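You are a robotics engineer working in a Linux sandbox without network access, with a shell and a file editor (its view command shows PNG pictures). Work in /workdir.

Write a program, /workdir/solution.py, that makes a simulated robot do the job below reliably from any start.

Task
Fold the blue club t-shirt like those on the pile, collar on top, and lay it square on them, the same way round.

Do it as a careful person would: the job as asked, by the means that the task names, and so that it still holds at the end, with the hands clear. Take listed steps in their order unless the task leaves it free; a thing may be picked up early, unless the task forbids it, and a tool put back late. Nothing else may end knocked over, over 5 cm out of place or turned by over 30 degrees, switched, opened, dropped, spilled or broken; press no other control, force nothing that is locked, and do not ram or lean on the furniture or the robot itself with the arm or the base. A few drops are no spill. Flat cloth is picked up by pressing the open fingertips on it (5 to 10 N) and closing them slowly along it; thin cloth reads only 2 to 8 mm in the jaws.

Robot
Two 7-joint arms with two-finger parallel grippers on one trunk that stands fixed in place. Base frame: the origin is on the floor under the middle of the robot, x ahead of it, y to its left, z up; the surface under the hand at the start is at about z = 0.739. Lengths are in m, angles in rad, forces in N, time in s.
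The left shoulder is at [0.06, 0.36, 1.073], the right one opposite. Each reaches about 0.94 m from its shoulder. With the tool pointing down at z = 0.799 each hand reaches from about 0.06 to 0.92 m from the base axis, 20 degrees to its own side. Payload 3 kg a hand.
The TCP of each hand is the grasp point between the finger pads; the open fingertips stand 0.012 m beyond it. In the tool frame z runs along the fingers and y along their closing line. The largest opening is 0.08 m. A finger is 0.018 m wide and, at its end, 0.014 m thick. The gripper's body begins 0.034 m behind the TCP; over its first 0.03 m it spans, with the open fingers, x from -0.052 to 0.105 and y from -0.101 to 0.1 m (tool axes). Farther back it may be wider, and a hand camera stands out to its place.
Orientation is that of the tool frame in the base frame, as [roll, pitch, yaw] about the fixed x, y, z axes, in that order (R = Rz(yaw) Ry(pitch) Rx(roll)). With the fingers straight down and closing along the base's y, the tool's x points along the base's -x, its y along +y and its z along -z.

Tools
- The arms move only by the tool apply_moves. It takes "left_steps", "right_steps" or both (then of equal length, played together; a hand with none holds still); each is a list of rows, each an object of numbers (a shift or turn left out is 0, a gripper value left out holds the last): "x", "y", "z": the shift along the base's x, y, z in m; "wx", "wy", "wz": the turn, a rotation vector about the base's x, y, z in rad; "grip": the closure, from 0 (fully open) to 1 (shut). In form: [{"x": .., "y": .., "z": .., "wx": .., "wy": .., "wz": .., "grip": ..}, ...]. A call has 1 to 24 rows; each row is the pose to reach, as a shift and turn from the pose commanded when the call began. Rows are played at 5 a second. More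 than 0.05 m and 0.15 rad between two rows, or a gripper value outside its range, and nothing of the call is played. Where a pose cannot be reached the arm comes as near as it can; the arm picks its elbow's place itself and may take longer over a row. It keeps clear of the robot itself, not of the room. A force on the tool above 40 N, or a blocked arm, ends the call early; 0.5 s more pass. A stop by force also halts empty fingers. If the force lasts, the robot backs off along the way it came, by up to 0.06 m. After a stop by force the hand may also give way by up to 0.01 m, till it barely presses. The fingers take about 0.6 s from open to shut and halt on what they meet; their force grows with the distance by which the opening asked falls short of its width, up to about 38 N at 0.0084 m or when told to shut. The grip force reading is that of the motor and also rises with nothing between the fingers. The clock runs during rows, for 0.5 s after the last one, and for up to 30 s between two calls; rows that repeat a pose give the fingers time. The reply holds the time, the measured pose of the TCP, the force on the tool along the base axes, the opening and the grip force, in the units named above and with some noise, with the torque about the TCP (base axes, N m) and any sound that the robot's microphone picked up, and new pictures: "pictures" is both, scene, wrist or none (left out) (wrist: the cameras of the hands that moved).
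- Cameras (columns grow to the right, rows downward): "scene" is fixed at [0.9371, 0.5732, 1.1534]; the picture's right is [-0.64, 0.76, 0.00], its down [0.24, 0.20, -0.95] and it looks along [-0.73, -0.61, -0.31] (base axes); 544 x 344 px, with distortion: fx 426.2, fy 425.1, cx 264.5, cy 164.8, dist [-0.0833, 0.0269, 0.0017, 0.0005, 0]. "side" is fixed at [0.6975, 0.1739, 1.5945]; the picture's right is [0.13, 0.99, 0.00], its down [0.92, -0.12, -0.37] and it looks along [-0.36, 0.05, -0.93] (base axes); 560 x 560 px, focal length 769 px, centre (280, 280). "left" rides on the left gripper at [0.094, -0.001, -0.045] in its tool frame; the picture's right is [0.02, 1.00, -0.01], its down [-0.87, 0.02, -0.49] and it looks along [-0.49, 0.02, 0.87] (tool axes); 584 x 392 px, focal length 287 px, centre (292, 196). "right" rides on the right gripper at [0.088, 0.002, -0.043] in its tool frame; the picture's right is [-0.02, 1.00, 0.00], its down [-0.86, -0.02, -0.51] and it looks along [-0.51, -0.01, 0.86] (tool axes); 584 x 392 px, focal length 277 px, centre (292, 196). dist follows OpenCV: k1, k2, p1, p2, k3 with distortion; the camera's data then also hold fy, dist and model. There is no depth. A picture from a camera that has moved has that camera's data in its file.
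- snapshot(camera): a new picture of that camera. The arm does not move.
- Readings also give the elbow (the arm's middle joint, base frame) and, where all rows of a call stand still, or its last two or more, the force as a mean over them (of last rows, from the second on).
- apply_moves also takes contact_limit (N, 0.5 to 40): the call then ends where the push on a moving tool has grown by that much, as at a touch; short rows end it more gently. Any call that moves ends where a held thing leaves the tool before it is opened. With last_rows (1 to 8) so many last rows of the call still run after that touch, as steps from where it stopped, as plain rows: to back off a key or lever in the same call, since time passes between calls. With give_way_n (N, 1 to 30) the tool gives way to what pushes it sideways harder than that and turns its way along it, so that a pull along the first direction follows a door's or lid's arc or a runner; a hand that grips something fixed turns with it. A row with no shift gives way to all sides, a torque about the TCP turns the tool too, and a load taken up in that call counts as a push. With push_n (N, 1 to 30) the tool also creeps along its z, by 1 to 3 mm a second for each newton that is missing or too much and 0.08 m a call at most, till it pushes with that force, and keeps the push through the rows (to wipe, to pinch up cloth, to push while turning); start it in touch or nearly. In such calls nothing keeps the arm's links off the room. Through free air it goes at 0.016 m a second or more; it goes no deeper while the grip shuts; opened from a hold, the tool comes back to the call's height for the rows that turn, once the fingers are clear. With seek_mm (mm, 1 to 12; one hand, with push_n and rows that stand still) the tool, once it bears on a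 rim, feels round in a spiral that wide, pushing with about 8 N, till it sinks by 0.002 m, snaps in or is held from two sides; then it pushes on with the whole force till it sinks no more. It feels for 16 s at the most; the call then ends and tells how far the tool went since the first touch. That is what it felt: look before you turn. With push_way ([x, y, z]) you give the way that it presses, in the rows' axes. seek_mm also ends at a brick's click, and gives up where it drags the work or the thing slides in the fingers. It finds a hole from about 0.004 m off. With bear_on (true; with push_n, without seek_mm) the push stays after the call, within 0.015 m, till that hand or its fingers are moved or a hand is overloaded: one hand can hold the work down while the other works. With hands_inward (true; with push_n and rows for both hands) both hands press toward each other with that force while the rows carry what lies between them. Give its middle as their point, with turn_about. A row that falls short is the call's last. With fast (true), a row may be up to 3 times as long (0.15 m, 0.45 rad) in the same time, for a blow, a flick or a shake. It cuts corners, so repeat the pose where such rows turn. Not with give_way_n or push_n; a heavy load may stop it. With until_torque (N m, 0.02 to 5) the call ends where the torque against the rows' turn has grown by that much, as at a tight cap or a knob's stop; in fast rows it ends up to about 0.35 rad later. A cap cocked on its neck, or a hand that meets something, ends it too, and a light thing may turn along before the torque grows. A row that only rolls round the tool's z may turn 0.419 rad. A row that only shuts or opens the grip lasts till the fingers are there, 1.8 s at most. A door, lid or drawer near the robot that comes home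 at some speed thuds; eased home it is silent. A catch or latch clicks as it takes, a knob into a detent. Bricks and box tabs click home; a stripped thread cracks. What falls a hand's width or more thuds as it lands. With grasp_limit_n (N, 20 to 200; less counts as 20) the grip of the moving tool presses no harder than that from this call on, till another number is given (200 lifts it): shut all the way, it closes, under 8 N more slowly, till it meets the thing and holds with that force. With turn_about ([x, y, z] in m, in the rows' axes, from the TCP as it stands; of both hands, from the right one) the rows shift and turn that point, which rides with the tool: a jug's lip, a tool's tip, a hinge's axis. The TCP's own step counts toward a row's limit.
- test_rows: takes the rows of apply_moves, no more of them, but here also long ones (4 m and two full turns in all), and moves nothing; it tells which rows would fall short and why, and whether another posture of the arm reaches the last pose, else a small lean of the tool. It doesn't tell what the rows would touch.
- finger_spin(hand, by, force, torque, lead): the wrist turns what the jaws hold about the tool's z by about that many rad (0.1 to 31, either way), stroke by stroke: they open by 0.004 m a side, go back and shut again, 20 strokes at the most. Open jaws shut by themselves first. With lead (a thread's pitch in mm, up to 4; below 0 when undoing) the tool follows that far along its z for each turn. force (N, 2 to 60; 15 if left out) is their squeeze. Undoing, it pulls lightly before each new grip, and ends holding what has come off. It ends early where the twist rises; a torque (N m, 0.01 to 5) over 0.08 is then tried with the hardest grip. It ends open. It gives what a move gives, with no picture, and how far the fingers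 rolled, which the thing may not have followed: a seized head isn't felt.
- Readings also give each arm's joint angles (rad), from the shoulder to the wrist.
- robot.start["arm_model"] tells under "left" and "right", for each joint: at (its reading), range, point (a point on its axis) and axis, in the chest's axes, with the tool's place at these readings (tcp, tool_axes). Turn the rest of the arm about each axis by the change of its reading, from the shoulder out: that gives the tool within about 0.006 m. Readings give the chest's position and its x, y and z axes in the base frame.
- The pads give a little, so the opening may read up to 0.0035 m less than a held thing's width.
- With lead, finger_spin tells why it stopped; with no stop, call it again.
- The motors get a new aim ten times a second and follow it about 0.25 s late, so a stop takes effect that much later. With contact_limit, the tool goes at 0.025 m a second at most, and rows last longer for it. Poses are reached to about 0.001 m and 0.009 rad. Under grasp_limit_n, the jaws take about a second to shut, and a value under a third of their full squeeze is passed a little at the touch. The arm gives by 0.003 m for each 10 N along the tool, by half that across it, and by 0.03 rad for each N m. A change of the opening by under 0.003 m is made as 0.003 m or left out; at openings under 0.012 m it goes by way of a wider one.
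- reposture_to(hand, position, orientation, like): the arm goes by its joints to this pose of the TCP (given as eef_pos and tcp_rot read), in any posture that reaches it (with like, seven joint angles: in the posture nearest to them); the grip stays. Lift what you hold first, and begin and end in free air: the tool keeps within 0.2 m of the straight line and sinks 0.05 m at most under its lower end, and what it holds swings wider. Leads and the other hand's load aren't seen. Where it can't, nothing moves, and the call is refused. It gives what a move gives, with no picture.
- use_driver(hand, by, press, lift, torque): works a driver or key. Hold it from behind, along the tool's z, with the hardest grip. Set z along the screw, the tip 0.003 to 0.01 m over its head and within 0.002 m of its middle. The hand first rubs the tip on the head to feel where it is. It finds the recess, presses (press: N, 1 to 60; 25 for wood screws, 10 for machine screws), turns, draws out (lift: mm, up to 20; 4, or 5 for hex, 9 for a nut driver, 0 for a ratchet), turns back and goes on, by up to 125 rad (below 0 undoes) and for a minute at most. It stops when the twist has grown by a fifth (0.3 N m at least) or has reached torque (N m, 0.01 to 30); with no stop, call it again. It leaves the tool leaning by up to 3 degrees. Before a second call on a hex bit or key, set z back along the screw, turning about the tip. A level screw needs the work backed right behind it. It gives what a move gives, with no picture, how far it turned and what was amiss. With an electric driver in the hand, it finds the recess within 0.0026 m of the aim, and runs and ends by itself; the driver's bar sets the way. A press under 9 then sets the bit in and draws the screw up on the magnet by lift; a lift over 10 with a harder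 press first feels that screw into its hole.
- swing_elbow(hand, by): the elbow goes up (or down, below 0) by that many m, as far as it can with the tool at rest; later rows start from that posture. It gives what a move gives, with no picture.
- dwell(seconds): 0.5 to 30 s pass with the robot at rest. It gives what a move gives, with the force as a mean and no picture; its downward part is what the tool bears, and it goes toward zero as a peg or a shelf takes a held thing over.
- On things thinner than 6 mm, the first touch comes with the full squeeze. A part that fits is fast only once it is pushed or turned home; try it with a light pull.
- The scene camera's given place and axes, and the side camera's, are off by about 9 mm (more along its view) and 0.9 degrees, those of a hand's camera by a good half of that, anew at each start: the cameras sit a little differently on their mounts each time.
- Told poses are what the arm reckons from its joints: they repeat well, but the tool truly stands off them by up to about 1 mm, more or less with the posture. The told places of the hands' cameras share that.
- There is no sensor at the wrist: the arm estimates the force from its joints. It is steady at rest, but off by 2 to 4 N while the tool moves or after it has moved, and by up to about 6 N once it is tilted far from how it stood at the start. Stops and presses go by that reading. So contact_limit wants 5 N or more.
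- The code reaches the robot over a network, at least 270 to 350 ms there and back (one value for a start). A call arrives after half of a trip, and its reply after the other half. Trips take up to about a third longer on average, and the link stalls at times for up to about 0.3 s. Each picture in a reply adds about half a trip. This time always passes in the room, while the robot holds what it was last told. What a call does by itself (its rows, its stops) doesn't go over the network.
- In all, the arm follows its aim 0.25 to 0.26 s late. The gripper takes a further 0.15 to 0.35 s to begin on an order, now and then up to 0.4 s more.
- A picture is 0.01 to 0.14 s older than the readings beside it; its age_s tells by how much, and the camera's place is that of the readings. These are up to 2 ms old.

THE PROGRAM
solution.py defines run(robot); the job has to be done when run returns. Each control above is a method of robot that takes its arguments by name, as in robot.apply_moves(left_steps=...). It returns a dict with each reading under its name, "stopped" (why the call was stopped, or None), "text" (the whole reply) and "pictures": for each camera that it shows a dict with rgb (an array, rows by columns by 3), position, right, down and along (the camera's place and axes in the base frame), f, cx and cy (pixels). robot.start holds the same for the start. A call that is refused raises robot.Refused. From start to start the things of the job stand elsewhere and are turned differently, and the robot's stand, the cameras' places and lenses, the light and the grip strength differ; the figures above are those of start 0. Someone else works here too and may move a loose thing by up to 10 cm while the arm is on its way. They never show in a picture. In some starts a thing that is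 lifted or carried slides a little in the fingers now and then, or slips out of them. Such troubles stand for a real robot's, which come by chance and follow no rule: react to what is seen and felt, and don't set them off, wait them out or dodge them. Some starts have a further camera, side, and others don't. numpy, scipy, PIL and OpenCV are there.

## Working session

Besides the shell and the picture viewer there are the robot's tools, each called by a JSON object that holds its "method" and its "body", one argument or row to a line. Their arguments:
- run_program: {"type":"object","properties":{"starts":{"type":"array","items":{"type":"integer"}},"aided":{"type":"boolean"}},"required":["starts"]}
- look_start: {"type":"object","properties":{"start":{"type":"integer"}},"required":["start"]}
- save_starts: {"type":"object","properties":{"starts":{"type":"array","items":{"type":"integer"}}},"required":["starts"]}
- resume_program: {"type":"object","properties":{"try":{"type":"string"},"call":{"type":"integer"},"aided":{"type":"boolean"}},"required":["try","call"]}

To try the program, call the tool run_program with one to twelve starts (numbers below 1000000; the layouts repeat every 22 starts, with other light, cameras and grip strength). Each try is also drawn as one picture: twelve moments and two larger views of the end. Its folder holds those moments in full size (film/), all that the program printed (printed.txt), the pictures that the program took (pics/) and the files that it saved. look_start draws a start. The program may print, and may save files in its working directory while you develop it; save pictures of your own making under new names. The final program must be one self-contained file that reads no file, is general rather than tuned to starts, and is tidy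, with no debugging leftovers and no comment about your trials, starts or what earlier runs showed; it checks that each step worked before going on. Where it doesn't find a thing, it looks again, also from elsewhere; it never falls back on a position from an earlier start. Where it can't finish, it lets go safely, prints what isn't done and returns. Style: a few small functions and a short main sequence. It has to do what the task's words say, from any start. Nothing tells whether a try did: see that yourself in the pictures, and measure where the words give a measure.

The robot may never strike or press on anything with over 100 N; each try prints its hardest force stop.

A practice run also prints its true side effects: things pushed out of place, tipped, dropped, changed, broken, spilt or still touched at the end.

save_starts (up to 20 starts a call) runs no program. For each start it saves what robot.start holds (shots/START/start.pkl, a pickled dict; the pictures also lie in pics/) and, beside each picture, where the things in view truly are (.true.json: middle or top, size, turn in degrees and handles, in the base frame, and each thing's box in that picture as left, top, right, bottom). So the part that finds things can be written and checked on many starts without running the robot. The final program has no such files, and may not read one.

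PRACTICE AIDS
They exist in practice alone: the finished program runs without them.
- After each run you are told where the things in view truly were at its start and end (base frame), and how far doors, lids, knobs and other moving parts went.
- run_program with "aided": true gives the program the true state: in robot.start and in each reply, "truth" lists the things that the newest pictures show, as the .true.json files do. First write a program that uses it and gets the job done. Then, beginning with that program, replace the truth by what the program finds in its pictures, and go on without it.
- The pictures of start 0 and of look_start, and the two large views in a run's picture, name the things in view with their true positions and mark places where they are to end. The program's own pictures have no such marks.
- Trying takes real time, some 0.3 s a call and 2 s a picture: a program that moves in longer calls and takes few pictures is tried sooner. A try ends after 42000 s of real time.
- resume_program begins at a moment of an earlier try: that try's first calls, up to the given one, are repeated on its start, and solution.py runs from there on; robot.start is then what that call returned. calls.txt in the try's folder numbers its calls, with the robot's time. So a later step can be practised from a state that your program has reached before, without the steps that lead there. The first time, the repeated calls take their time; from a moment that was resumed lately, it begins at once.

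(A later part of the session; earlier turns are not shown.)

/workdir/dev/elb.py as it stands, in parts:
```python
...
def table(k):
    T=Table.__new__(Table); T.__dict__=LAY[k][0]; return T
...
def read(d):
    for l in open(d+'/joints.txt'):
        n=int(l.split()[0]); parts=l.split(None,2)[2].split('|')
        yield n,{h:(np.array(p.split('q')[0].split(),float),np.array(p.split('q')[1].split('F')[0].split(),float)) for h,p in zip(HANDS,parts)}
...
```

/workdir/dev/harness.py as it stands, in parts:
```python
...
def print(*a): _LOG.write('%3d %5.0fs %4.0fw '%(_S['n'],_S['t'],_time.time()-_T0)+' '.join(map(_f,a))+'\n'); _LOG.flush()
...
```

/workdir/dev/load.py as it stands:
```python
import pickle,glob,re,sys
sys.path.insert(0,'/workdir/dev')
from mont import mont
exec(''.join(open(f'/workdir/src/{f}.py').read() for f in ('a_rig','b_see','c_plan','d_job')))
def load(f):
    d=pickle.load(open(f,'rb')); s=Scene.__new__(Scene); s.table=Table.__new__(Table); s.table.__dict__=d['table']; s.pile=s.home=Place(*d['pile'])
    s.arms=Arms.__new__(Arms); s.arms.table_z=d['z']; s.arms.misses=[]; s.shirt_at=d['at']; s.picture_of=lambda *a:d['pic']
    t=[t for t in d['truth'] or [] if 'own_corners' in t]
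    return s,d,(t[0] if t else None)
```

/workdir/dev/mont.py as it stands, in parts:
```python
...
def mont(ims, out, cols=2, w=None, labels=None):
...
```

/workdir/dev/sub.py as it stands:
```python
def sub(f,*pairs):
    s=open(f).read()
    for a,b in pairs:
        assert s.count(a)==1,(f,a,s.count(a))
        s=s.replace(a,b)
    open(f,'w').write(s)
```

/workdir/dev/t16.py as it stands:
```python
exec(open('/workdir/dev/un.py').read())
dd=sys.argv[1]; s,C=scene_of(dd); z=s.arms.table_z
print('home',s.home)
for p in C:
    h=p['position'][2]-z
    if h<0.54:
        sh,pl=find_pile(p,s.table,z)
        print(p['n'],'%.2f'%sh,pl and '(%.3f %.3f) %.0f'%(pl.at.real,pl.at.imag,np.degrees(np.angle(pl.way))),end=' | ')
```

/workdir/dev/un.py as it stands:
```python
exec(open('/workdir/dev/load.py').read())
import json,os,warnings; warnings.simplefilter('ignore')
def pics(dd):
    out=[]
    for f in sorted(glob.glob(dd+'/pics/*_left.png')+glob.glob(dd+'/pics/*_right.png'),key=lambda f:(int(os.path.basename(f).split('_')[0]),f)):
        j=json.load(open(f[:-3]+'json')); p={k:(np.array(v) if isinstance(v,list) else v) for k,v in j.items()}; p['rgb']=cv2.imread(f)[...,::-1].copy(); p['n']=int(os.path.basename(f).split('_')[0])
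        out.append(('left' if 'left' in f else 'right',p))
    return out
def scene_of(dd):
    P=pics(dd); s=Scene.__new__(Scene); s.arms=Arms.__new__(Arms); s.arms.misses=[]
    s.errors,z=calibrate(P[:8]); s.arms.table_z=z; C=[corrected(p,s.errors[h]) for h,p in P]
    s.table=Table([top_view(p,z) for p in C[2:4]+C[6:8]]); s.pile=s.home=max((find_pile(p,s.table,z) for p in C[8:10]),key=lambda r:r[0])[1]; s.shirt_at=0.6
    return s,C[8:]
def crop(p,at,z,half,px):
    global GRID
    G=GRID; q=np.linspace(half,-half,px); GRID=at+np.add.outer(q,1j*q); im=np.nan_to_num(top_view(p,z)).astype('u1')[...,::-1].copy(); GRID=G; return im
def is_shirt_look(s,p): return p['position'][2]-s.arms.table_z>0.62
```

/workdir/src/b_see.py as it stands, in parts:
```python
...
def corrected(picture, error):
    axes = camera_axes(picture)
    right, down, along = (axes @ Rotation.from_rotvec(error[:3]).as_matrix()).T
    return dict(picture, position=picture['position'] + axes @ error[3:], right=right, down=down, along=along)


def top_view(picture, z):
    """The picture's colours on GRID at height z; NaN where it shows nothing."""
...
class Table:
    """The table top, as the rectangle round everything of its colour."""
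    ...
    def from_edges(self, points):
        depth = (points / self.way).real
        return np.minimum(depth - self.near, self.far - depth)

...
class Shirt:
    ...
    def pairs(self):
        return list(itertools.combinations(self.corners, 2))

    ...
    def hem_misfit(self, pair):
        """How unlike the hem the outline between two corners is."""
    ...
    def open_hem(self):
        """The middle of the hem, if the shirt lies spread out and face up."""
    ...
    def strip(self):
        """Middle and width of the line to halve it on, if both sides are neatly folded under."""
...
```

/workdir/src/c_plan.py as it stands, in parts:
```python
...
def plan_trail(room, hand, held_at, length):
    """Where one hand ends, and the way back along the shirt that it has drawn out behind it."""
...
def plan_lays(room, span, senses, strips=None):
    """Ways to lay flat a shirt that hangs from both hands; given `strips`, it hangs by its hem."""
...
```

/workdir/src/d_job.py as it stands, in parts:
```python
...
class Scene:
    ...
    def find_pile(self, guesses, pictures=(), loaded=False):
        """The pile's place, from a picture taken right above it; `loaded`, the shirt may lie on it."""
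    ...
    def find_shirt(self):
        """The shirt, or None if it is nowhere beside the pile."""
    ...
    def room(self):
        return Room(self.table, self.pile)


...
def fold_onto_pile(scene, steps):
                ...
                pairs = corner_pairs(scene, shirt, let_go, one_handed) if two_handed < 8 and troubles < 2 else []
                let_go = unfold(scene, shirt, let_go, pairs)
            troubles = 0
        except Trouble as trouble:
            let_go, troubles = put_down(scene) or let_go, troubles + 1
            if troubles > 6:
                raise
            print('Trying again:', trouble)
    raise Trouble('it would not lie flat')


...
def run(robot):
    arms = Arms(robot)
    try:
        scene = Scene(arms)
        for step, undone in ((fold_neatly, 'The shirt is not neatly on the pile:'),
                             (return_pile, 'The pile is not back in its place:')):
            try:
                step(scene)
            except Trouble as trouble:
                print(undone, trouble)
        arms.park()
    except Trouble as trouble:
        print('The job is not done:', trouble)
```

```bash
cd /workdir; python3 - <<'E'
exec(open('dev/sub.py').read())
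sub('src/d_job.py',("'it would not lie flat'","'it did not get there in the steps allowed'"),("'The shirt is not neatly on the pile:'","'The shirt is not folded neatly onto the pile:'"))
E
python3 dev/t3.py dev/new.pkl | cut -c1-190; python3 dev/build.py final; cp solution.py /tmp/final_b.py; python3 -m pyflakes solution.py 2>&1 | head -3; awk 'length>120' solution.py; diff /tmp/final_a.py solution.py | grep -c '^[<>]'; wc -l solution.py
```

```text
1009 r0 near 0.35 | E0.47 pin  4.1 str 20.2 p2 lay 11.4 gap 0.044 0.18 back 2 1.1 R0.67 ov0.00 | E0.47 pin  3.2 str 20.2 p2 lay 17.7 gap 0.042 0.17 back 2 0.2 R0.67 ov0.01
1010 r0 near 0.35 | E0.31 pin  1.4 str  9.4 p2 lay  1.1 gap 0.050 0.24 back 2 1.1 R0.78 ov0.01 | E0.47 pin  3.9 str 11.2 p2 lay  3.3 gap 0.046 0.27 back 2 1.4 R0.76 ov0.01
1011 r0 near 0.33 | E0.47 pin  2.7 str 10.6 p1 lay  2.1 gap 0.048 0.19 back 1 0.9 R0.71 ov0.00 | E0.47 pin  3.2 str 10.6 p1 lay  3.6 gap 0.047 0.19 back 1 3.1 R0.71 ov-0.00
1016 r1 near 0.39 | E0.47 pin  5.4 str 12.3 p2 lay  3.8 gap 0.075 0.26 back 2 0.8 R0.80 ov-0.01 | E0.47 pin  4.3 str 11.1 p2 lay  4.8 gap 0.089 0.27 back 2 1.3 R0.77 ov0.00
1020 r1 near 0.33 | E0.47 pin  2.9 str  8.7 p4 lay 10.7 gap 0.031 0.24 back 2 1.7 R0.75 ov-0.04 | E0.47 pin  4.9 str  6.4 p1 lay  1.0 gap 0.047 0.20 back 2 3.8 R0.75 ov-0.02
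1022 r0 near 0.44 | E0.31 pin  3.0 str 17.9 p1 lay  2.0 gap 0.041 0.18 back 2 2.8 R0.80 ov0.01 | E0.37 pin  2.2 str 17.9 p1 lay  5.1 gap 0.048 0.18 back 1 1.3 R0.76 ov0.04
1023 r1 near 0.37 | E0.47 pin  5.4 str 10.9 p2 lay  3.2 gap 0.042 0.23 back 2 1.0 R0.76 ov0.00 | E0.47 pin  4.2 str  9.4 p2 lay  3.4 gap 0.066 0.25 back 2 0.5 R0.76 ov0.02
1027 r1 near 0.38 | E0.47 pin  5.4 str 11.8 p1 lay  2.3 gap 0.041 0.17 back 3 2.6 R0.76 ov0.00 | E0.47 pin  3.4 str 11.8 p1 lay  2.3 gap 0.051 0.18 back 2 4.8 R0.75 ov0.02
1036 r1 near 0.32 | E0.47 pin  2.4 str  9.3 p1 lay  3.1 gap 0.051 0.18 back 2 3.5 R0.77 ov-0.00 | E0.47 pin  4.9 str  7.2 p1 lay  3.3 gap 0.052 0.19 back 1 5.7 R0.78 ov-0.01
1042 r0 near 0.54 | E0.31 pin 15.8 str 51.0 p12 lay  5.0 gap 0.022 0.24 back 3 0.8 R0.84 ov0.05 | E0.31 pin  3.3 str 49.5 p13 lay  4.2 gap 0.023 0.22 back 3 0.1 R0.81 ov0.09
1046 r0 near 0.30 | E0.47 pin  2.4 str 27.8 p2 lay 12.6 gap 0.051 0.12 back 2 2.0 R0.58 ov0.01 | E0.47 pin 11.4 str 20.0 p4 lay  8.5 gap 0.039 0.15 back 2 0.4 R0.63 ov-0.03
1053 r0 near 0.47 | E0.31 pin  3.5 str 12.1 p11 lay  5.3 gap 0.047 0.18 back 3 4.4 R0.78 ov0.01 | E0.31 pin  2.8 str 12.1 p10 lay  6.0 gap 0.088 0.13 back 2 0.1 R0.78 ov0.01
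1055 r0 near 0.28 | E0.47 pin  2.1 str 10.8 p1 lay  4.8 gap 0.043 0.17 back 1 1.4 R0.68 ov-0.05 | E0.47 pin  4.9 str 10.8 p1 lay  5.1 gap 0.039 0.17 back 1 1.3 R0.68 ov-0.05
56 r0 near 0.40 | E0.31 pin  1.2 str 17.7 p23 lay 31.8 gap 0.027 0.13 back 1 105.3 R0.78 ov-0.04 | E0.47 pin  2.0 str 17.7 p20 lay 412.3 gap 0.086 0.11 back 2 113.5 R0.77 ov-0.02
73 r0 near 0.41 | E0.31 pin  2.0 str 12.9 p11 lay  2.4 gap 0.033 0.15 back 2 2.8 R0.77 ov-0.02 | E0.47 pin  4.2 str 15.0 p11 lay  2.8 gap 0.042 0.16 back 2 6.8 R0.76 ov-0.01
 5 r0 near 0.34 | E0.47 pin  2.7 str 11.0 p10 lay  2.0 gap 0.034 0.18 back 2 2.8 R0.74 ov-0.00 | E0.47 pin  4.9 str  9.1 p11 lay  2.2 gap 0.032 0.19 back 2 1.7 R0.74 ov-0.01
34 r0 near 0.50 | E0.37 pin 16.4 str 28.4 p1 lay 19.2 gap 0.020 0.16 back 1 1.4 R0.81 ov0.03 | E0.31 pin  4.7 str 28.4 p1 lay 14.4 gap 0.021 0.16 back 1 0.6 R0.81 ov0.03
python3.13: No module named pyflakes
110
1369 solution.py
```

{"method": "run_program", "body": {
  "starts": [73,1053,74,75,76,77,78,79,80,81,82,83],
  "aided": false
}}

```text
start 73: the program ran to its end; ended at 626 s after 236 calls; force stops 0; side effects: none; picture: runs/067_start73/film.png
truly, at the start (base frame, m): blue club t-shirt middle [0.792, 0.002, 0.77], its own corners (two of the hem, then the upper outer ends) [[0.738, -0.057, 0.742], [0.812, -0.022, 0.745], [0.862, -0.049, 0.741], [0.687, -0.005, 0.741]], the middle of its top edge [0.86, 0.078, 0.75], 18% lying open
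truly, at the end (base frame, m): blue club t-shirt middle [0.594, 0.198, 0.748], its own corners (two of the hem, then the upper outer ends) [[0.359, 0.095, 0.748], [0.471, 0.013, 0.742], [0.644, 0.31, 0.742], [0.724, 0.231, 0.75]], the middle of its top edge [0.745, 0.349, 0.742], 50% lying open
Trying again: stopped in row 5 (right hand): the force on the tool changed by as much as was asked; the commanded pose now lies on the row's line, as far along as the tool got
Trying again: stopped in row 6 (right hand): the force on the tool changed by as much as was asked; the commanded pose now lies on the row's line, as far along as the tool got
Trying again: stopped in row 6 (right hand): the force on the tool changed by as much as was asked; the commanded pose now lies on the row's line, as far along as the tool got
Trying again: stopped in row 6 (right hand): the force on the tool changed by as much as was asked; the commanded pose now lies on the row's line, as far along as the tool got
Trying again: stopped in row 5 (right hand): the force on the tool changed by as much as was asked; the commanded pose now lies on the row's line, as far along as the tool got
Trying again: stopped in row 6 (right hand): the force on the tool changed by as much as was asked; the commanded pose now lies on the row's line, as far along as the tool got
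The shirt is not folded neatly onto the pile: stopped in row 6 (right hand): the force on the tool changed by as much as was asked; the commanded pose now lies on the row's line, as far along as the tool got

start 1053: the program ran to its end; ended at 2380 s after 845 calls; force stops 0; side effects: none; picture: runs/067_start1053/film.png
truly, at the start (base frame, m): blue club t-shirt middle [0.657, 0.251, 0.77], its own corners (two of the hem, then the upper outer ends) [[0.576, 0.257, 0.742], [0.651, 0.221, 0.745], [0.661, 0.165, 0.741], [0.585, 0.328, 0.741]], the middle of its top edge [0.758, 0.246, 0.749], 18% lying open
truly, at the end (base frame, m): blue club t-shirt middle [0.906, -0.123, 0.795], its own corners (two of the hem, then the upper outer ends) [[0.977, -0.047, 0.794], [1.019, -0.106, 0.784], [0.941, -0.064, 0.803], [0.932, -0.063, 0.79]], the middle of its top edge [1.019, -0.074, 0.78], 29% lying open
Trying again: a pinch found no cloth
Trying again: stopped in row 1 (right hand): the held thing left the tool; the commanded pose is now the measured one
Trying again: stopped in row 1 (right hand): the held thing left the tool; the commanded pose is now the measured one

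start 74: the program ran to its end; ended at 659 s after 249 calls; force stops 0; side effects: none; picture: runs/067_start74/film.png
truly, at the start (base frame, m): blue club t-shirt middle [0.611, 0.1, 0.771], its own corners (two of the hem, then the upper outer ends) [[0.532, 0.117, 0.742], [0.601, 0.071, 0.745], [0.603, 0.014, 0.742], [0.551, 0.186, 0.742]], the middle of its top edge [0.711, 0.08, 0.75], 18% lying open; folded club t-shirt middle [0.646, -0.311, 0.772], turned -105.0 degrees; folded club t-shirt middle [0.652, -0.316, 0.751], turned -108.0 degrees
truly, at the end (base frame, m): blue club t-shirt middle [0.636, -0.31, 0.798], its own corners (two of the hem, then the upper outer ends) [[0.74, -0.26, 0.798], [0.705, -0.411, 0.794], [0.664, -0.37, 0.801], [0.689, -0.349, 0.79]], the middle of its top edge [0.744, -0.351, 0.786], 27% lying open; folded club t-shirt middle [0.643, -0.314, 0.772], turned -107.0 degrees; folded club t-shirt middle [0.652, -0.315, 0.751], turned -108.0 degrees

start 75: the program ran to its end; ended at 807 s after 314 calls; force stops 0; side effects: none; picture: runs/067_start75/film.png
truly, at the start (base frame, m): blue club t-shirt middle [0.443, -0.029, 0.777], its own corners (two of the hem, then the upper outer ends) [[0.381, 0.023, 0.749], [0.42, -0.05, 0.752], [0.395, -0.101, 0.748], [0.431, 0.076, 0.748]], the middle of its top edge [0.521, -0.093, 0.756], 18% lying open; folded club t-shirt middle [0.561, -0.336, 0.778], turned -101.0 degrees; folded club t-shirt middle [0.568, -0.353, 0.758], turned -104.0 degrees
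truly, at the end (base frame, m): blue club t-shirt middle [0.544, -0.32, 0.808], its own corners (two of the hem, then the upper outer ends) [[0.616, -0.326, 0.796], [0.574, -0.345, 0.807], [0.604, -0.343, 0.806], [0.614, -0.314, 0.803]], the middle of its top edge [0.683, -0.365, 0.793], 30% lying open; folded club t-shirt middle [0.557, -0.332, 0.778], turned -103.0 degrees; folded club t-shirt middle [0.56, -0.342, 0.758], turned -104.0 degrees

start 76: the program ran to its end; ended at 1638 s after 611 calls; force stops 0; side effects: club tee on the floor; picture: runs/067_start76/film.png
truly, at the start (base frame, m): blue club t-shirt middle [0.737, 0.049, 0.761], its own corners (two of the hem, then the upper outer ends) [[0.667, 0.087, 0.732], [0.719, 0.023, 0.735], [0.705, -0.032, 0.732], [0.705, 0.148, 0.732]], the middle of its top edge [0.827, 0.001, 0.74], 18% lying open; folded club t-shirt middle [0.815, -0.497, 0.762], turned -55.0 degrees; folded club t-shirt middle [0.828, -0.496, 0.741], turned -58.0 degrees
truly, at the end (base frame, m): blue club t-shirt middle [0.434, -0.327, 0.009], its own corners (two of the hem, then the upper outer ends) [[0.279, -0.378, 0.016], [0.488, -0.309, 0.045], [0.605, -0.367, -0.008], [0.559, -0.373, 0.011]], the middle of its top edge [0.51, -0.395, 0.014], 28% lying open
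Trying again: stopped in row 1 (left hand): the held thing left the tool; the commanded pose is now the measured one
Trying again: a pinch found no cloth
Trying again: a pinch found no cloth
Trying again: a pinch found no cloth
Trying again: a pinch found no cloth
Trying again: a pinch found no cloth
Trying again: a pinch found no cloth
The shirt is not folded neatly onto the pile: a pinch found no cloth

start 77: the program ran to its end; ended at 4375 s after 1568 calls; force stops 0; side effects: none; picture: runs/067_start77/film.png
truly, at the start (base frame, m): blue club t-shirt middle [0.856, -0.018, 0.769], its own corners (two of the hem, then the upper outer ends) [[0.793, 0.032, 0.741], [0.834, -0.04, 0.744], [0.811, -0.092, 0.74], [0.841, 0.086, 0.74]], the middle of its top edge [0.937, -0.08, 0.748], 18% lying open; folded club t-shirt middle [0.676, -0.294, 0.77], turned -80.0 degrees; folded club t-shirt middle [0.688, -0.298, 0.749], turned -82.0 degrees
truly, at the end (base frame, m): blue club t-shirt middle [0.665, -0.327, 0.796], its own corners (two of the hem, then the upper outer ends) [[0.753, -0.321, 0.789], [0.726, -0.339, 0.788], [0.728, -0.315, 0.785], [0.73, -0.318, 0.807]], the middle of its top edge [0.81, -0.335, 0.781], 29% lying open; folded club t-shirt middle [0.673, -0.303, 0.77], turned -87.0 degrees
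The shirt is not folded neatly onto the pile: it does not lie square

start 78: the program ran to its end; ended at 1153 s after 421 calls; force stops 0; side effects: none; picture: runs/067_start78/film.png
truly, at the start (base frame, m): blue club t-shirt middle [0.692, -0.027, 0.779], its own corners (two of the hem, then the upper outer ends) [[0.631, 0.026, 0.751], [0.669, -0.048, 0.754], [0.642, -0.098, 0.751], [0.682, 0.077, 0.751]], the middle of its top edge [0.769, -0.094, 0.759], 18% lying open; folded club t-shirt middle [0.73, -0.487, 0.781], turned -67.0 degrees; folded club t-shirt middle [0.743, -0.49, 0.76], turned -70.0 degrees
truly, at the end (base frame, m): blue club t-shirt middle [0.721, -0.495, 0.807], its own corners (two of the hem, then the upper outer ends) [[0.807, -0.412, 0.804], [0.796, -0.481, 0.814], [0.788, -0.492, 0.806], [0.764, -0.483, 0.817]], the middle of its top edge [0.83, -0.461, 0.793], 27% lying open

start 79: the program ran to its end; ended at 676 s after 254 calls; force stops 0; side effects: none; picture: runs/067_start79/film.png
truly, at the start (base frame, m): blue club t-shirt middle [0.581, -0.019, 0.768], its own corners (two of the hem, then the upper outer ends) [[0.501, -0.023, 0.74], [0.579, -0.049, 0.743], [0.596, -0.104, 0.739], [0.501, 0.049, 0.739]], the middle of its top edge [0.683, -0.011, 0.748], 18% lying open; folded club t-shirt middle [0.533, -0.449, 0.769], turned -116.0 degrees; folded club t-shirt middle [0.539, -0.456, 0.749], turned -119.0 degrees
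truly, at the end (base frame, m): blue club t-shirt middle [0.53, -0.438, 0.797], its own corners (two of the hem, then the upper outer ends) [[0.589, -0.406, 0.8], [0.567, -0.532, 0.784], [0.553, -0.525, 0.798], [0.586, -0.443, 0.793]], the middle of its top edge [0.649, -0.47, 0.781], 29% lying open; folded club t-shirt middle [0.533, -0.445, 0.769], turned -116.0 degrees; folded club t-shirt middle [0.54, -0.451, 0.749], turned -119.0 degrees

start 80: the program ran to its end; ended at 766 s after 279 calls; force stops 0; side effects: none; picture: runs/067_start80/film.png
truly, at the start (base frame, m): blue club t-shirt middle [0.551, 0.092, 0.762], its own corners (two of the hem, then the upper outer ends) [[0.473, 0.112, 0.734], [0.54, 0.063, 0.737], [0.539, 0.006, 0.733], [0.496, 0.181, 0.733]], the middle of its top edge [0.65, 0.067, 0.741], 18% lying open; folded club t-shirt middle [0.623, -0.19, 0.763], turned -42.0 degrees; folded club t-shirt middle [0.635, -0.188, 0.742], turned -45.0 degrees
truly, at the end (base frame, m): blue club t-shirt middle [0.622, -0.195, 0.789], its own corners (two of the hem, then the upper outer ends) [[0.659, -0.1, 0.783], [0.744, -0.172, 0.778], [0.674, -0.152, 0.783], [0.648, -0.146, 0.781]], the middle of its top edge [0.699, -0.103, 0.772], 29% lying open; folded club t-shirt middle [0.621, -0.196, 0.763], turned -40.0 degrees; folded club t-shirt middle [0.63, -0.188, 0.742], turned -41.0 degrees

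start 81: the program ran to its end; ended at 2779 s after 984 calls; force stops 1, the hardest at 40 N; side effects: none; picture: runs/067_start81/film.png
truly, at the start (base frame, m): blue club t-shirt middle [0.572, -0.038, 0.779], its own corners (two of the hem, then the upper outer ends) [[0.492, -0.048, 0.751], [0.572, -0.069, 0.753], [0.593, -0.121, 0.75], [0.486, 0.024, 0.75]], the middle of its top edge [0.672, -0.023, 0.758], 18% lying open; folded club t-shirt middle [0.627, -0.499, 0.78], turned -116.0 degrees; folded club t-shirt middle [0.632, -0.505, 0.759], turned -118.0 degrees
truly, at the end (base frame, m): blue club t-shirt middle [0.63, -0.481, 0.807], its own corners (two of the hem, then the upper outer ends) [[0.708, -0.516, 0.796], [0.674, -0.544, 0.799], [0.652, -0.562, 0.812], [0.694, -0.52, 0.802]], the middle of its top edge [0.75, -0.531, 0.79], 28% lying open; folded club t-shirt middle [0.631, -0.495, 0.78], turned -121.0 degrees
Trying again: stopped in row 1 (right hand): the held thing left the tool; the commanded pose is now the measured one

start 82: the program ran to its end; ended at 624 s after 239 calls; force stops 0; side effects: none; picture: runs/067_start82/film.png
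truly, at the start (base frame, m): blue club t-shirt middle [0.516, 0.14, 0.768], its own corners (two of the hem, then the upper outer ends) [[0.44, 0.167, 0.74], [0.503, 0.112, 0.743], [0.497, 0.056, 0.739], [0.468, 0.233, 0.739]], the middle of its top edge [0.613, 0.108, 0.748], 18% lying open; folded club t-shirt middle [0.564, -0.224, 0.769], turned -83.0 degrees; folded club t-shirt middle [0.577, -0.228, 0.749], turned -85.0 degrees
truly, at the end (base frame, m): blue club t-shirt middle [0.538, -0.219, 0.796], its own corners (two of the hem, then the upper outer ends) [[0.63, -0.179, 0.792], [0.613, -0.281, 0.798], [0.587, -0.228, 0.799], [0.59, -0.191, 0.795]], the middle of its top edge [0.663, -0.229, 0.781], 27% lying open; folded club t-shirt middle [0.546, -0.22, 0.769], turned -92.0 degrees; folded club t-shirt middle [0.559, -0.227, 0.749], turned -92.0 degrees

start 83: the program ran to its end; ended at 545 s after 200 calls; force stops 0; side effects: none; picture: runs/067_start83/film.png
truly, at the start (base frame, m): blue club t-shirt middle [0.65, 0.1, 0.771], its own corners (two of the hem, then the upper outer ends) [[0.569, 0.092, 0.742], [0.649, 0.069, 0.745], [0.668, 0.015, 0.742], [0.567, 0.164, 0.742]], the middle of its top edge [0.751, 0.111, 0.75], 18% lying open; folded club t-shirt middle [0.714, -0.299, 0.772], turned -71.0 degrees; folded club t-shirt middle [0.728, -0.298, 0.751], turned -73.0 degrees
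truly, at the end (base frame, m): blue club t-shirt middle [0.71, -0.305, 0.798], its own corners (two of the hem, then the upper outer ends) [[0.802, -0.239, 0.793], [0.813, -0.352, 0.79], [0.763, -0.319, 0.79], [0.764, -0.299, 0.806]], the middle of its top edge [0.829, -0.289, 0.783], 28% lying open
```

```bash
cd /workdir; N=$(ls runs | tail -1 | cut -c1-3); tail -n 12 runs/${N}_*/printed.txt | grep -v '^$' | cut -c1-170
```

```text
==> runs/067_start1053/printed.txt <==
Trying again: a pinch found no cloth
Trying again: stopped in row 1 (right hand): the held thing left the tool; the commanded pose is now the measured one
Trying again: stopped in row 1 (right hand): the held thing left the tool; the commanded pose is now the measured one
==> runs/067_start73/printed.txt <==
Trying again: stopped in row 5 (right hand): the force on the tool changed by as much as was asked; the commanded pose now lies on the row's line, as far along as the too
Trying again: stopped in row 6 (right hand): the force on the tool changed by as much as was asked; the commanded pose now lies on the row's line, as far along as the too
Trying again: stopped in row 6 (right hand): the force on the tool changed by as much as was asked; the commanded pose now lies on the row's line, as far along as the too
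Trying again: stopped in row 6 (right hand): the force on the tool changed by as much as was asked; the commanded pose now lies on the row's line, as far along as the too
Trying again: stopped in row 5 (right hand): the force on the tool changed by as much as was asked; the commanded pose now lies on the row's line, as far along as the too
Trying again: stopped in row 6 (right hand): the force on the tool changed by as much as was asked; the commanded pose now lies on the row's line, as far along as the too
The shirt is not folded neatly onto the pile: stopped in row 6 (right hand): the force on the tool changed by as much as was asked; the commanded pose now lies on the row
==> runs/067_start74/printed.txt <==
==> runs/067_start75/printed.txt <==
==> runs/067_start76/printed.txt <==
Trying again: stopped in row 1 (left hand): the held thing left the tool; the commanded pose is now the measured one
Trying again: a pinch found no cloth
Trying again: a pinch found no cloth
Trying again: a pinch found no cloth
Trying again: a pinch found no cloth
Trying again: a pinch found no cloth
Trying again: a pinch found no cloth
The shirt is not folded neatly onto the pile: a pinch found no cloth
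==> runs/067_start77/printed.txt <==
The shirt is not folded neatly onto the pile: it does not lie square
==> runs/067_start78/printed.txt <==
==> runs/067_start79/printed.txt <==
==> runs/067_start80/printed.txt <==
==> runs/067_start81/printed.txt <==
Trying again: stopped in row 1 (right hand): the held thing left the tool; the commanded pose is now the measured one
==> runs/067_start82/printed.txt <==
==> runs/067_start83/printed.txt <==
```

```bash
cd /workdir; python3 dev/fin.py 6 runs/067*
```

```text
067_start1053 near 0.46 home (0.905 -0.122) 40 steps 42 stacks 2
   @12 x -0.132 0.119 y -0.107 0.104 box 0.852 logo -0.002 0.002 3
   @42 x -0.117 0.119 y -0.117 0.106 box 0.854 logo 0.014 -0.016 -7
067_start73 near 0.41 home (1.029 -0.240) 62 steps 12 stacks 0
067_start74 near 0.33 home (0.644 -0.308) -23 steps 11 stacks 1
   @11 x -0.123 0.114 y -0.108 0.112 box 0.795 logo 0.003 0.002 10
067_start75 near 0.23 home (0.558 -0.333) -19 steps 13 stacks 1
   @13 x -0.116 0.123 y -0.106 0.109 box 0.870 logo 0.002 -0.007 -8
067_start76 near 0.44 home (0.812 -0.496) 33 steps 49 stacks 0
067_start77 near 0.51 home (0.675 -0.293) 3 steps 81 stacks 3
   @17 x -0.118 0.130 y -0.116 0.095 box 0.855 logo 0.016 -0.020 3
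   @56 x -0.122 0.116 y -0.123 0.100 box 0.808 logo 0.016 -0.027 -11
   @81 x -0.122 0.124 y -0.120 0.096 box 0.849 logo 0.007 -0.020 -5
067_start78 near 0.40 home (0.729 -0.488) 22 steps 22 stacks 2
   @8 x -0.133 0.123 y -0.119 0.097 box 0.855 logo 0.008 -0.016 -3
   @22 x -0.125 0.113 y -0.109 0.100 box 0.901 logo 0.015 -0.004 -5
067_start79 near 0.29 home (0.530 -0.445) -33 steps 12 stacks 1
   @12 x -0.115 0.123 y -0.106 0.113 box 0.837 logo 0.027 0.010 8
067_start80 near 0.35 home (0.622 -0.191) 40 steps 13 stacks 1
   @13 x -0.118 0.118 y -0.109 0.107 box 0.855 logo 0.020 0.005 -6
067_start81 near 0.28 home (0.627 -0.499) -27 steps 55 stacks 4
   @9 x -0.122 0.131 y -0.115 0.118 box 0.887 logo 0.019 -0.004 2
   @22 x -0.120 0.134 y -0.097 0.126 box 0.835 logo 0.011 0.005 6
   @40 x -0.120 0.130 y -0.117 0.121 box 0.863 logo 0.017 -0.007 -3
   @55 x -0.122 0.123 y -0.105 0.120 box 0.864 logo 0.005 0.004 4
067_start82 near 0.31 home (0.561 -0.223) 1 steps 10 stacks 1
   @10 x -0.119 0.121 y -0.106 0.098 box 0.849 logo 0.009 -0.001 4
067_start83 near 0.35 home (0.711 -0.299) 12 steps 9 stacks 0
```

View /workdir/v/m.png

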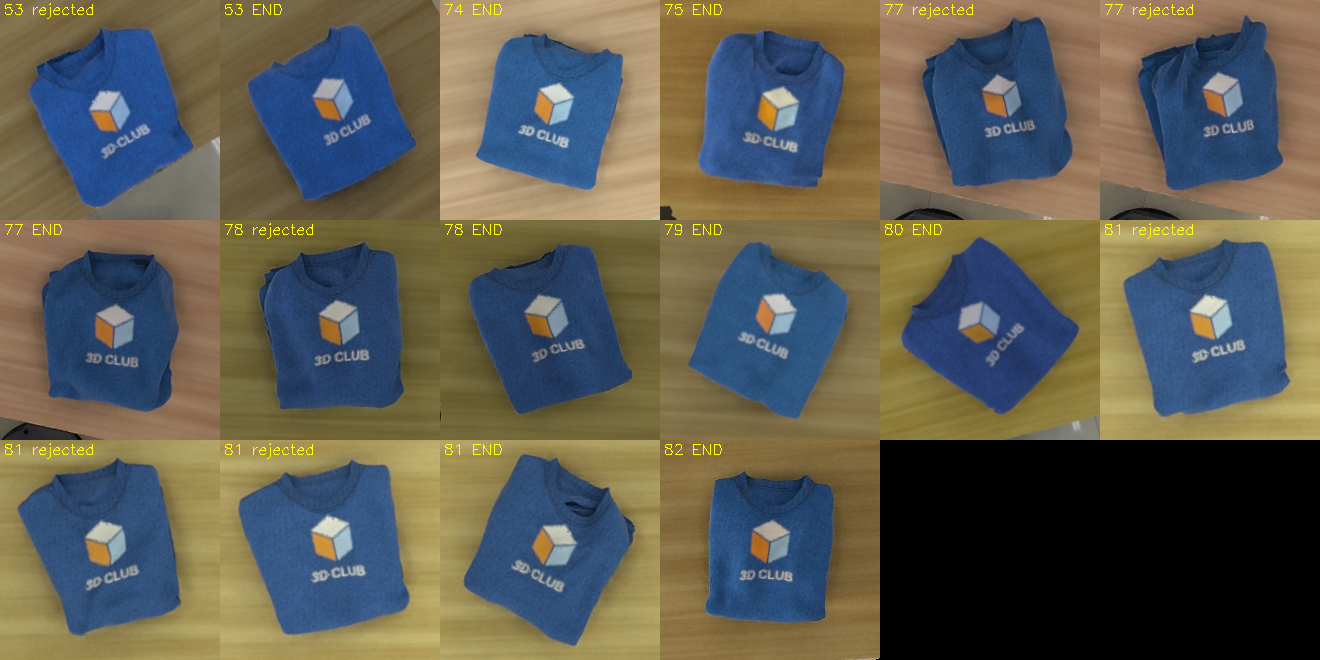

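View /workdir/runs/067_start76/film.png

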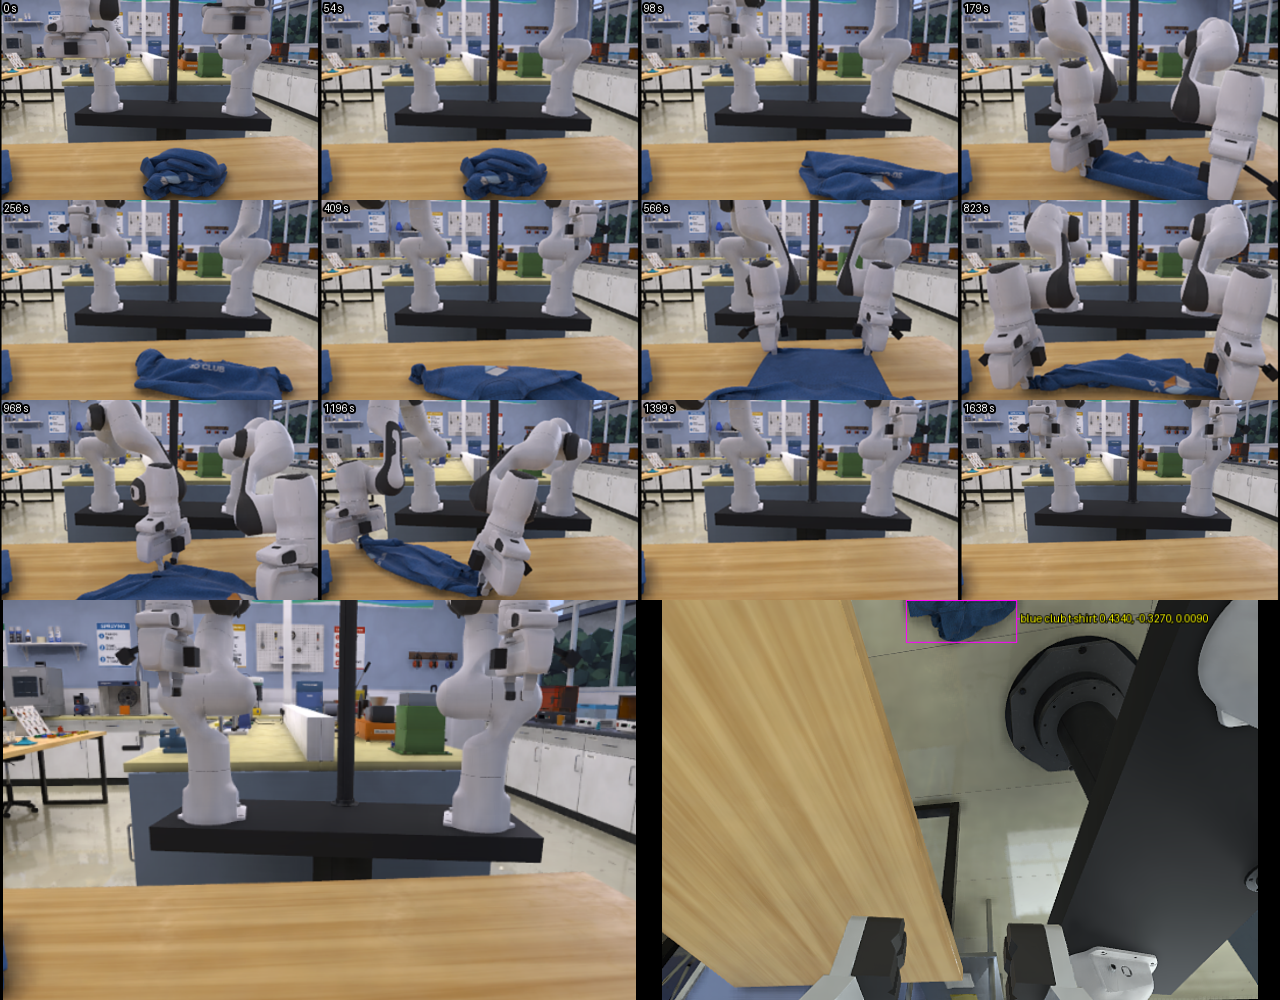

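```bash
cd /workdir; cat > dev/seq.py <<'E'
exec(open('/workdir/dev/un.py').read())
dd=sys.argv[1]; a,b=map(int,sys.argv[2:4]); s,C=scene_of(dd); z=s.arms.table_z=float(sys.argv[4]); ims=[];lab=[]; k=0
P=pics(dd); s.table=Table([top_view(corrected(p,s.errors[h]),z) for h,p in P[2:4]+P[6:8]]); print(s.table.__dict__)
for p in C:
    h=p['position'][2]-z
    if h<0.54:
        last=p; continue
    if h<0.61: continue
    k+=1
    if not a<=k<b: continue
    s.pile=find_pile(last,s.table,z)[1] or s.pile
    s.picture_of=lambda *a:p; sh=s.find_shirt(); im=crop(p,0.66,z,0.42,210)[30:180].copy(); t=''
    if sh:
        hm=min([sh.hem_misfit(q) for q in sh.pairs()]+[99.]); t='%s%s h%.1f'%('S'*bool(sh.strip()),'O'*bool(sh.open_hem()),hm)
    ims.append(im); lab.append('%d %s'%(k,t))
mont(ims,'v/m.png',7,None,lab)
E
python3 dev/seq.py runs/067_start76 0 29 0.730; cp v/m.png v/m76.png; python3 dev/seq.py runs/067_start77 0 57 0.738
```

```text
{'way': np.complex128(0.9847265389049386+0.17410813759356714j), 'near': np.float64(0.43508123598822185), 'far': np.float64(1.1471137988283047), 'right': np.float64(-0.8881788734059117), 'left': np.float64(0.43322650084159253)}
{'way': np.complex128(0.9790609845195007-0.2035671599047987j), 'near': np.float64(0.5112811972832542), 'far': np.float64(1.2328904456203034), 'right': np.float64(-0.5725028499458928), 'left': np.float64(0.7555662235735635)}
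```

View /workdir/v/m76.png

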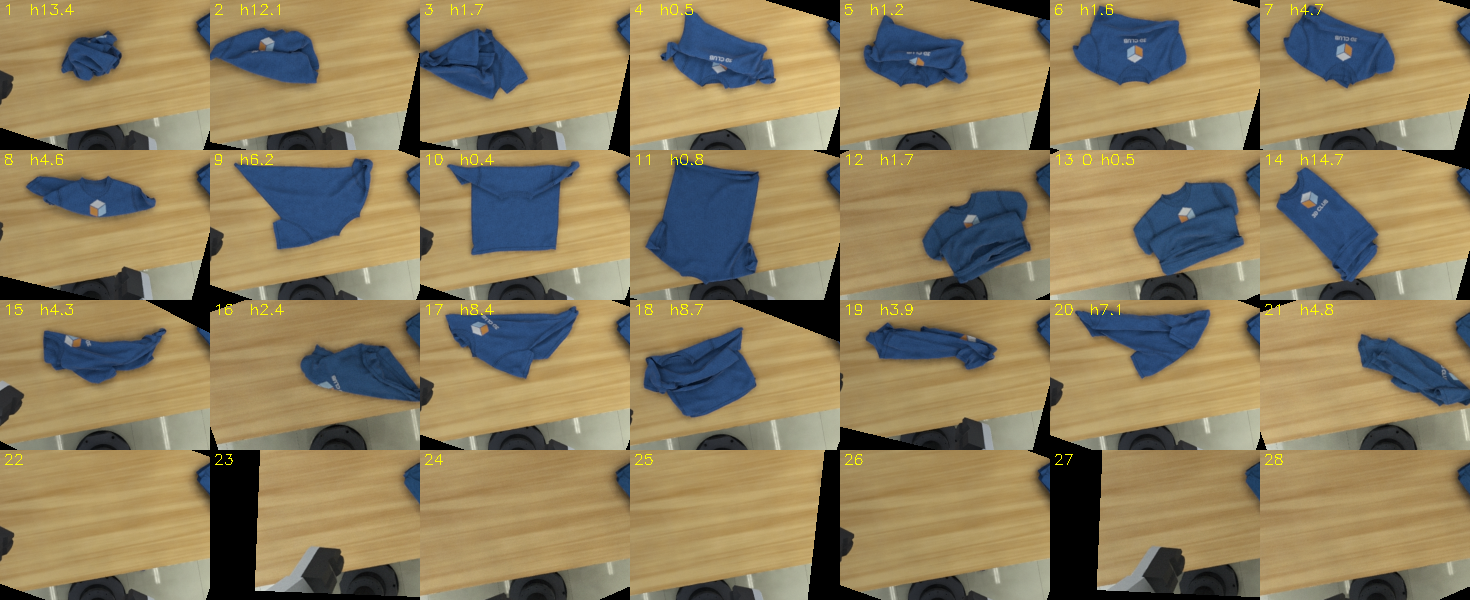

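View /workdir/v/m.png

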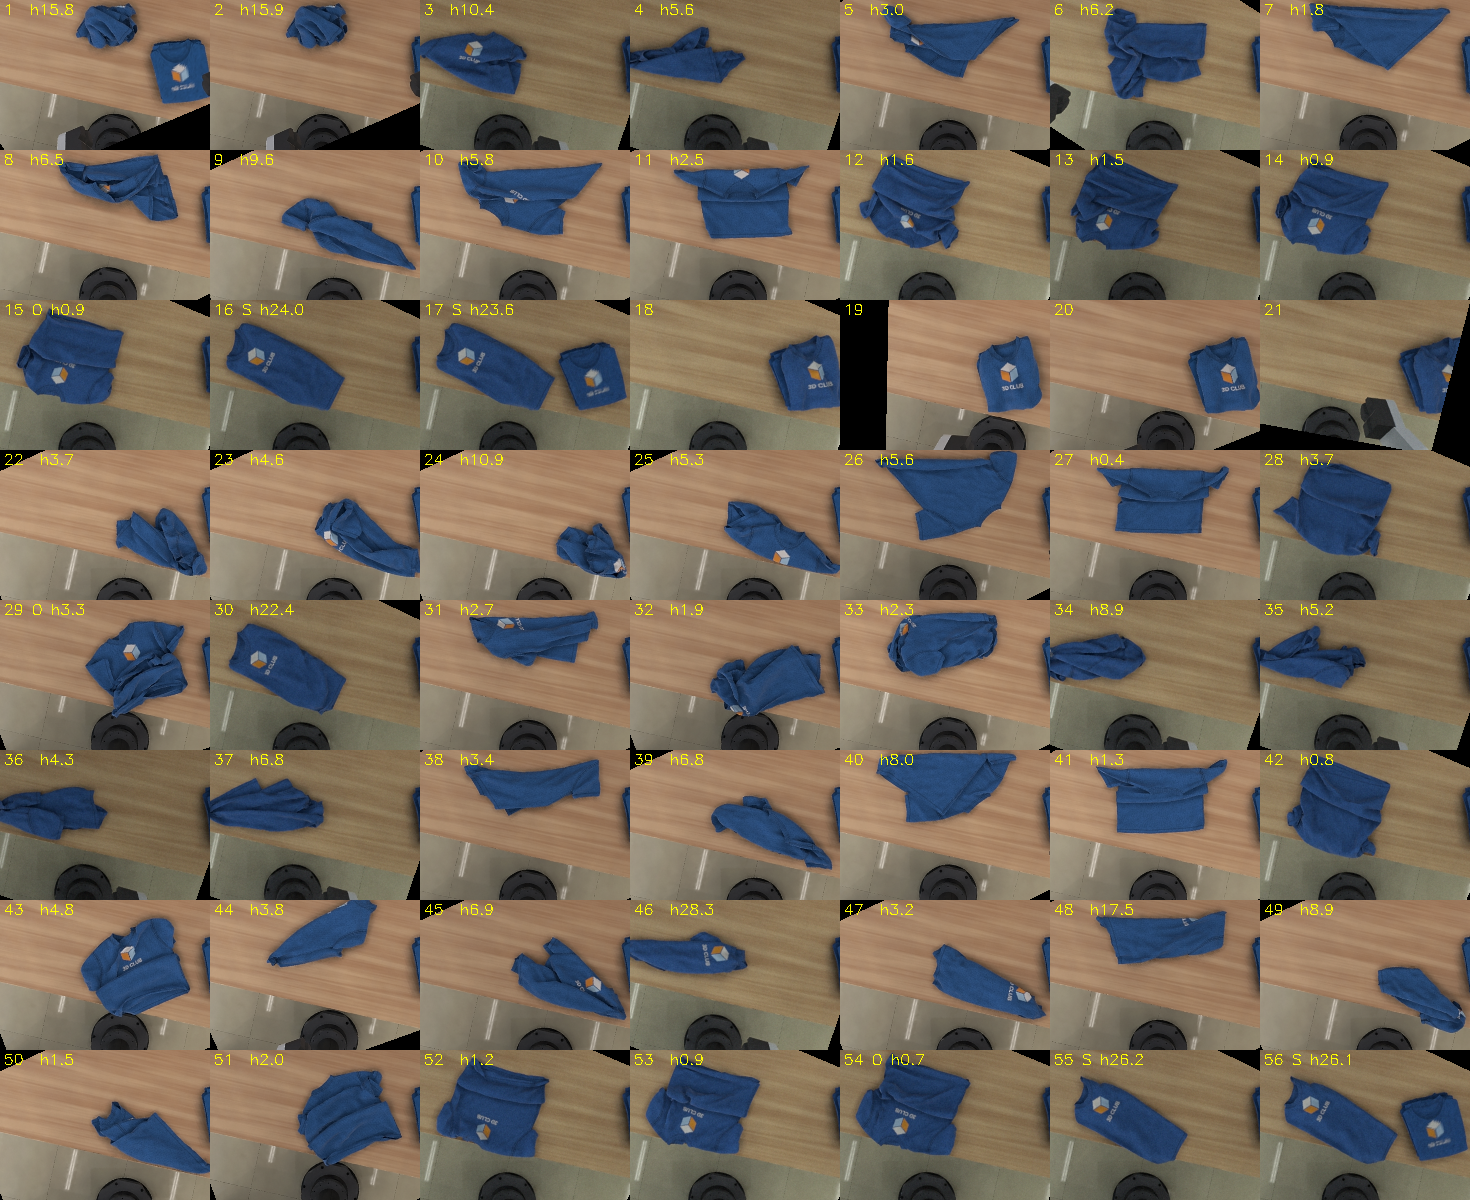

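```bash
cd /workdir; awk '$2>1130 && $2<1300 {printf "%s:%s:%s ", $1,$2,substr($4,1,3)}' runs/067_start76/calls.txt; echo; ls runs/067_start76/film; cat > dev/t20.py <<'E'
exec(open('/workdir/dev/un.py').read())
dd='runs/067_start76'; s,C=scene_of(dd); z=s.arms.table_z=0.730
P=pics(dd); s.table=Table([top_view(corrected(p,s.errors[h]),z) for h,p in P[2:4]+P[6:8]])
L=[p for p in C if p['position'][2]-z>0.61]; f=lambda a:'(%.2f %.2f e%.2f)'%(a.real,a.imag,s.table.from_edges(a))
for k in (19,20):
    s.picture_of=lambda *a:L[k]; sh=s.find_shirt(); print(k+1,L[k]['n'],L[k].get('t'),[f(g) for g in sh.grips[sh.corners]],max(map(sh.apart,sh.pairs())))
lay=plan_lays(s.room(),0.5,(1,-1))[0]; print(lay)
for hand,at in (('right',0.55-0.45j),('right',0.6-0.25j),('right',0.8-0.0j),('left',0.8),('left',0.6+0.25j)):
    e,b=plan_trail(s.room(),hand,at,0.56); print(hand,at,'end',f(e),'tail',f(e+0.56*b))
E
python3 dev/t20.py;  awk '$2>330 {printf "%s:%s:%s ", $1,$2,substr($4,1,3)}' runs/067_start73/calls.txt | cut -c1-1100; python3 dev/t16.py runs/067_start73; python3 dev/seq.py runs/067_start73 0 15 0.741
```

```text
403:1131.6:app 404:1132.8:app 405:1136.9:app 406:1137.9:app 407:1138.9:app 408:1140.2:app 409:1143.0:app 410:1144.8:app 411:1149.8:app 412:1154.4:app 413:1156.8:app 414:1158.4:app 415:1160.9:rep 416:1164.0:app 417:1164.2:sna 418:1167.8:rep 419:1170.8:app 420:1171.1:sna 421:1174.7:rep 422:1175.0:tes 423:1178.3:app 424:1180.1:app 425:1182.5:app 426:1184.9:app 427:1195.8:app 428:1197.1:app 429:1201.7:app 430:1202.7:app 431:1203.7:app 432:1204.7:app 433:1209.8:app 434:1212.8:app 435:1214.6:app 436:1218.6:rep 437:1222.5:rep 438:1225.6:app 439:1226.0:sna 440:1229.4:rep 441:1233.6:app 442:1233.9:sna 443:1238.2:rep 444:1240.8:app 445:1241.1:sna 446:1244.5:rep 447:1247.5:app 448:1247.8:sna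 449:1251.3:rep 450:1254.2:app 451:1254.5:sna 452:1257.9:rep 453:1261.0:app 454:1262.4:app 455:1264.8:app 456:1267.2:app 457:1269.6:app 458:1272.1:app 459:1273.3:app 460:1276.2:app 461:1277.9:app 462:1281.6:rep 463:1284.8:app 464:1285.2:sna 465:1288.7:rep 466:1291.8:app 467:1292.1:sna 468:1295.6:rep 469:1298.0:app 470:1298.3:sna 
00_0s.png
01_54s.png
02_98s.png
03_179s.png
04_256s.png
05_409s.png
06_566s.png
07_823s.png
08_968s.png
09_1196s.png
10_1399s.png
11_1638s.png
20 451 None ['(0.90 -0.20 e0.30)', '(0.90 0.19 e0.23)', '(0.90 0.30 e0.21)', '(0.83 0.24 e0.28)', '(0.73 0.07 e0.29)', '(0.67 0.05 e0.23)'] 0.5285160177409843
21 475 None ['(0.56 -0.30 e0.06)', '(0.56 -0.40 e0.05)', '(0.58 -0.43 e0.06)', '(0.66 -0.33 e0.15)', '(0.68 -0.29 e0.19)', '(0.78 -0.11 e0.32)', '(0.80 -0.00 e0.35)', '(0.71 -0.01 e0.26)', '(0.64 -0.13 e0.17)'] 0.5184480372379847
Lay(at=np.complex128(0.8600000000000005+0.07500000000000051j), line=np.complex128(-0.08715574274765817+0.9961946980917455j), back=np.complex128(-0.9961946980917455-0.08715574274765817j), path=((np.float64(0.38), np.float64(0.47)), (np.float64(0.35), np.float64(0.38)), (0.12, np.float64(0.135)), (0.115, 0.13), (0.04, 0.05), (0, 0.02)))
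right (0.55-0.45j) end (0.58 -0.42 e0.06) tail (0.77 0.10 e0.34)
right (0.6-0.25j) end (0.58 -0.42 e0.06) tail (0.77 0.10 e0.34)
right (0.8+0j) end (0.58 -0.42 e0.06) tail (0.77 0.10 e0.34)
left 0.8 end (0.84 0.40 e0.25) tail (0.74 -0.15 e0.27)
left (0.6+0.25j) end (0.74 -0.15 e0.27) tail (0.84 0.40 e0.25)
125:332.8:rep 126:336.8:app 127:338.6:app 128:341.1:app 129:346.8:app 130:350.0:app 131:351.9:app 132:355.1:rep 133:358.6:app 134:358.9:sna 135:363.3:rep 136:363.7:tes 137:367.0:app 138:368.4:app 139:370.8:app 140:372.6:app 141:376.6:rep 142:379.3:app 143:379.7:sna 144:383.2:rep 145:386.1:app 146:386.5:sna 147:390.6:rep 148:391.0:tes 149:394.1:app 150:395.6:app 151:398.0:app 152:399.9:app 153:403.9:rep 154:407.4:app 155:407.7:sna 156:412.0:rep 157:414.9:app 158:415.3:sna 159:419.4:rep 160:419.8:tes 161:422.9:app 162:424.4:app 163:426.9:app 164:428.8:app 165:432.8:rep 166:436.2:app 167:436.5:sna 168:440.8:rep 169:443.8:app 170:444.2:sna 171:448.5:rep 172:448.9:tes 173:452.1:app 174:453.5:app 175:456.0:app 176:457.9:app 177:461.9:rep 178:465.3:app 179:465.7:sna 180:470.0:rep 181:473.1:app 182:473.5:sna 183:477.7:rep 184:478.1:tes 185:481.3:app 186:482.8:app 187:485.1:app 188:486.9:app 189:491.0:rep 190:493.8:app 191:494.2:sna 192:497.7:rep 193:500.6:app 194:500.9:sna 195:505.0:rep 196:505.4:tes 197:508.9:app 198:510.4:app 199:512.8:app 200:514.6:app 201:518.6:rep 202:521.4:app 203:521.
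home Place(at=np.complex128(1.0290196278556387-0.23966133472379644j), way=np.complex128(0.4721433916660146+0.8815217624688073j))
27 0.95 (1.029 -0.240) 62 | 31 0.96 (1.029 -0.240) 62 | 54 0.95 (1.029 -0.240) 62 | 75 0.95 (1.029 -0.240) 62 | 103 0.96 (1.029 -0.239) 62 | 128 0.96 (1.029 -0.239) 62 | 154 0.96 (1.029 -0.240) 62 | 169 1.02 (0.810 -0.280) 59 | 179 1.02 (0.810 -0.280) 59 | 192 1.02 (0.810 -0.280) 59 | 206 1.02 (0.810 -0.280) 59 | 219 1.02 (0.809 -0.280) 59 | 232 1.02 (0.809 -0.280) 59 | 245 1.02 (0.809 -0.280) 59 | 267 1.00 (0.834 -0.196) 76 | 280 0.96 (1.016 -0.252) 70 | {'way': np.complex128(0.7213823574366353+0.6925369985633711j), 'near': np.float64(0.2986490625090194), 'far': np.float64(1.0337388373373664), 'right': np.float64(-1.2584904037348916), 'left': np.float64(0.06190931498048582)}
```

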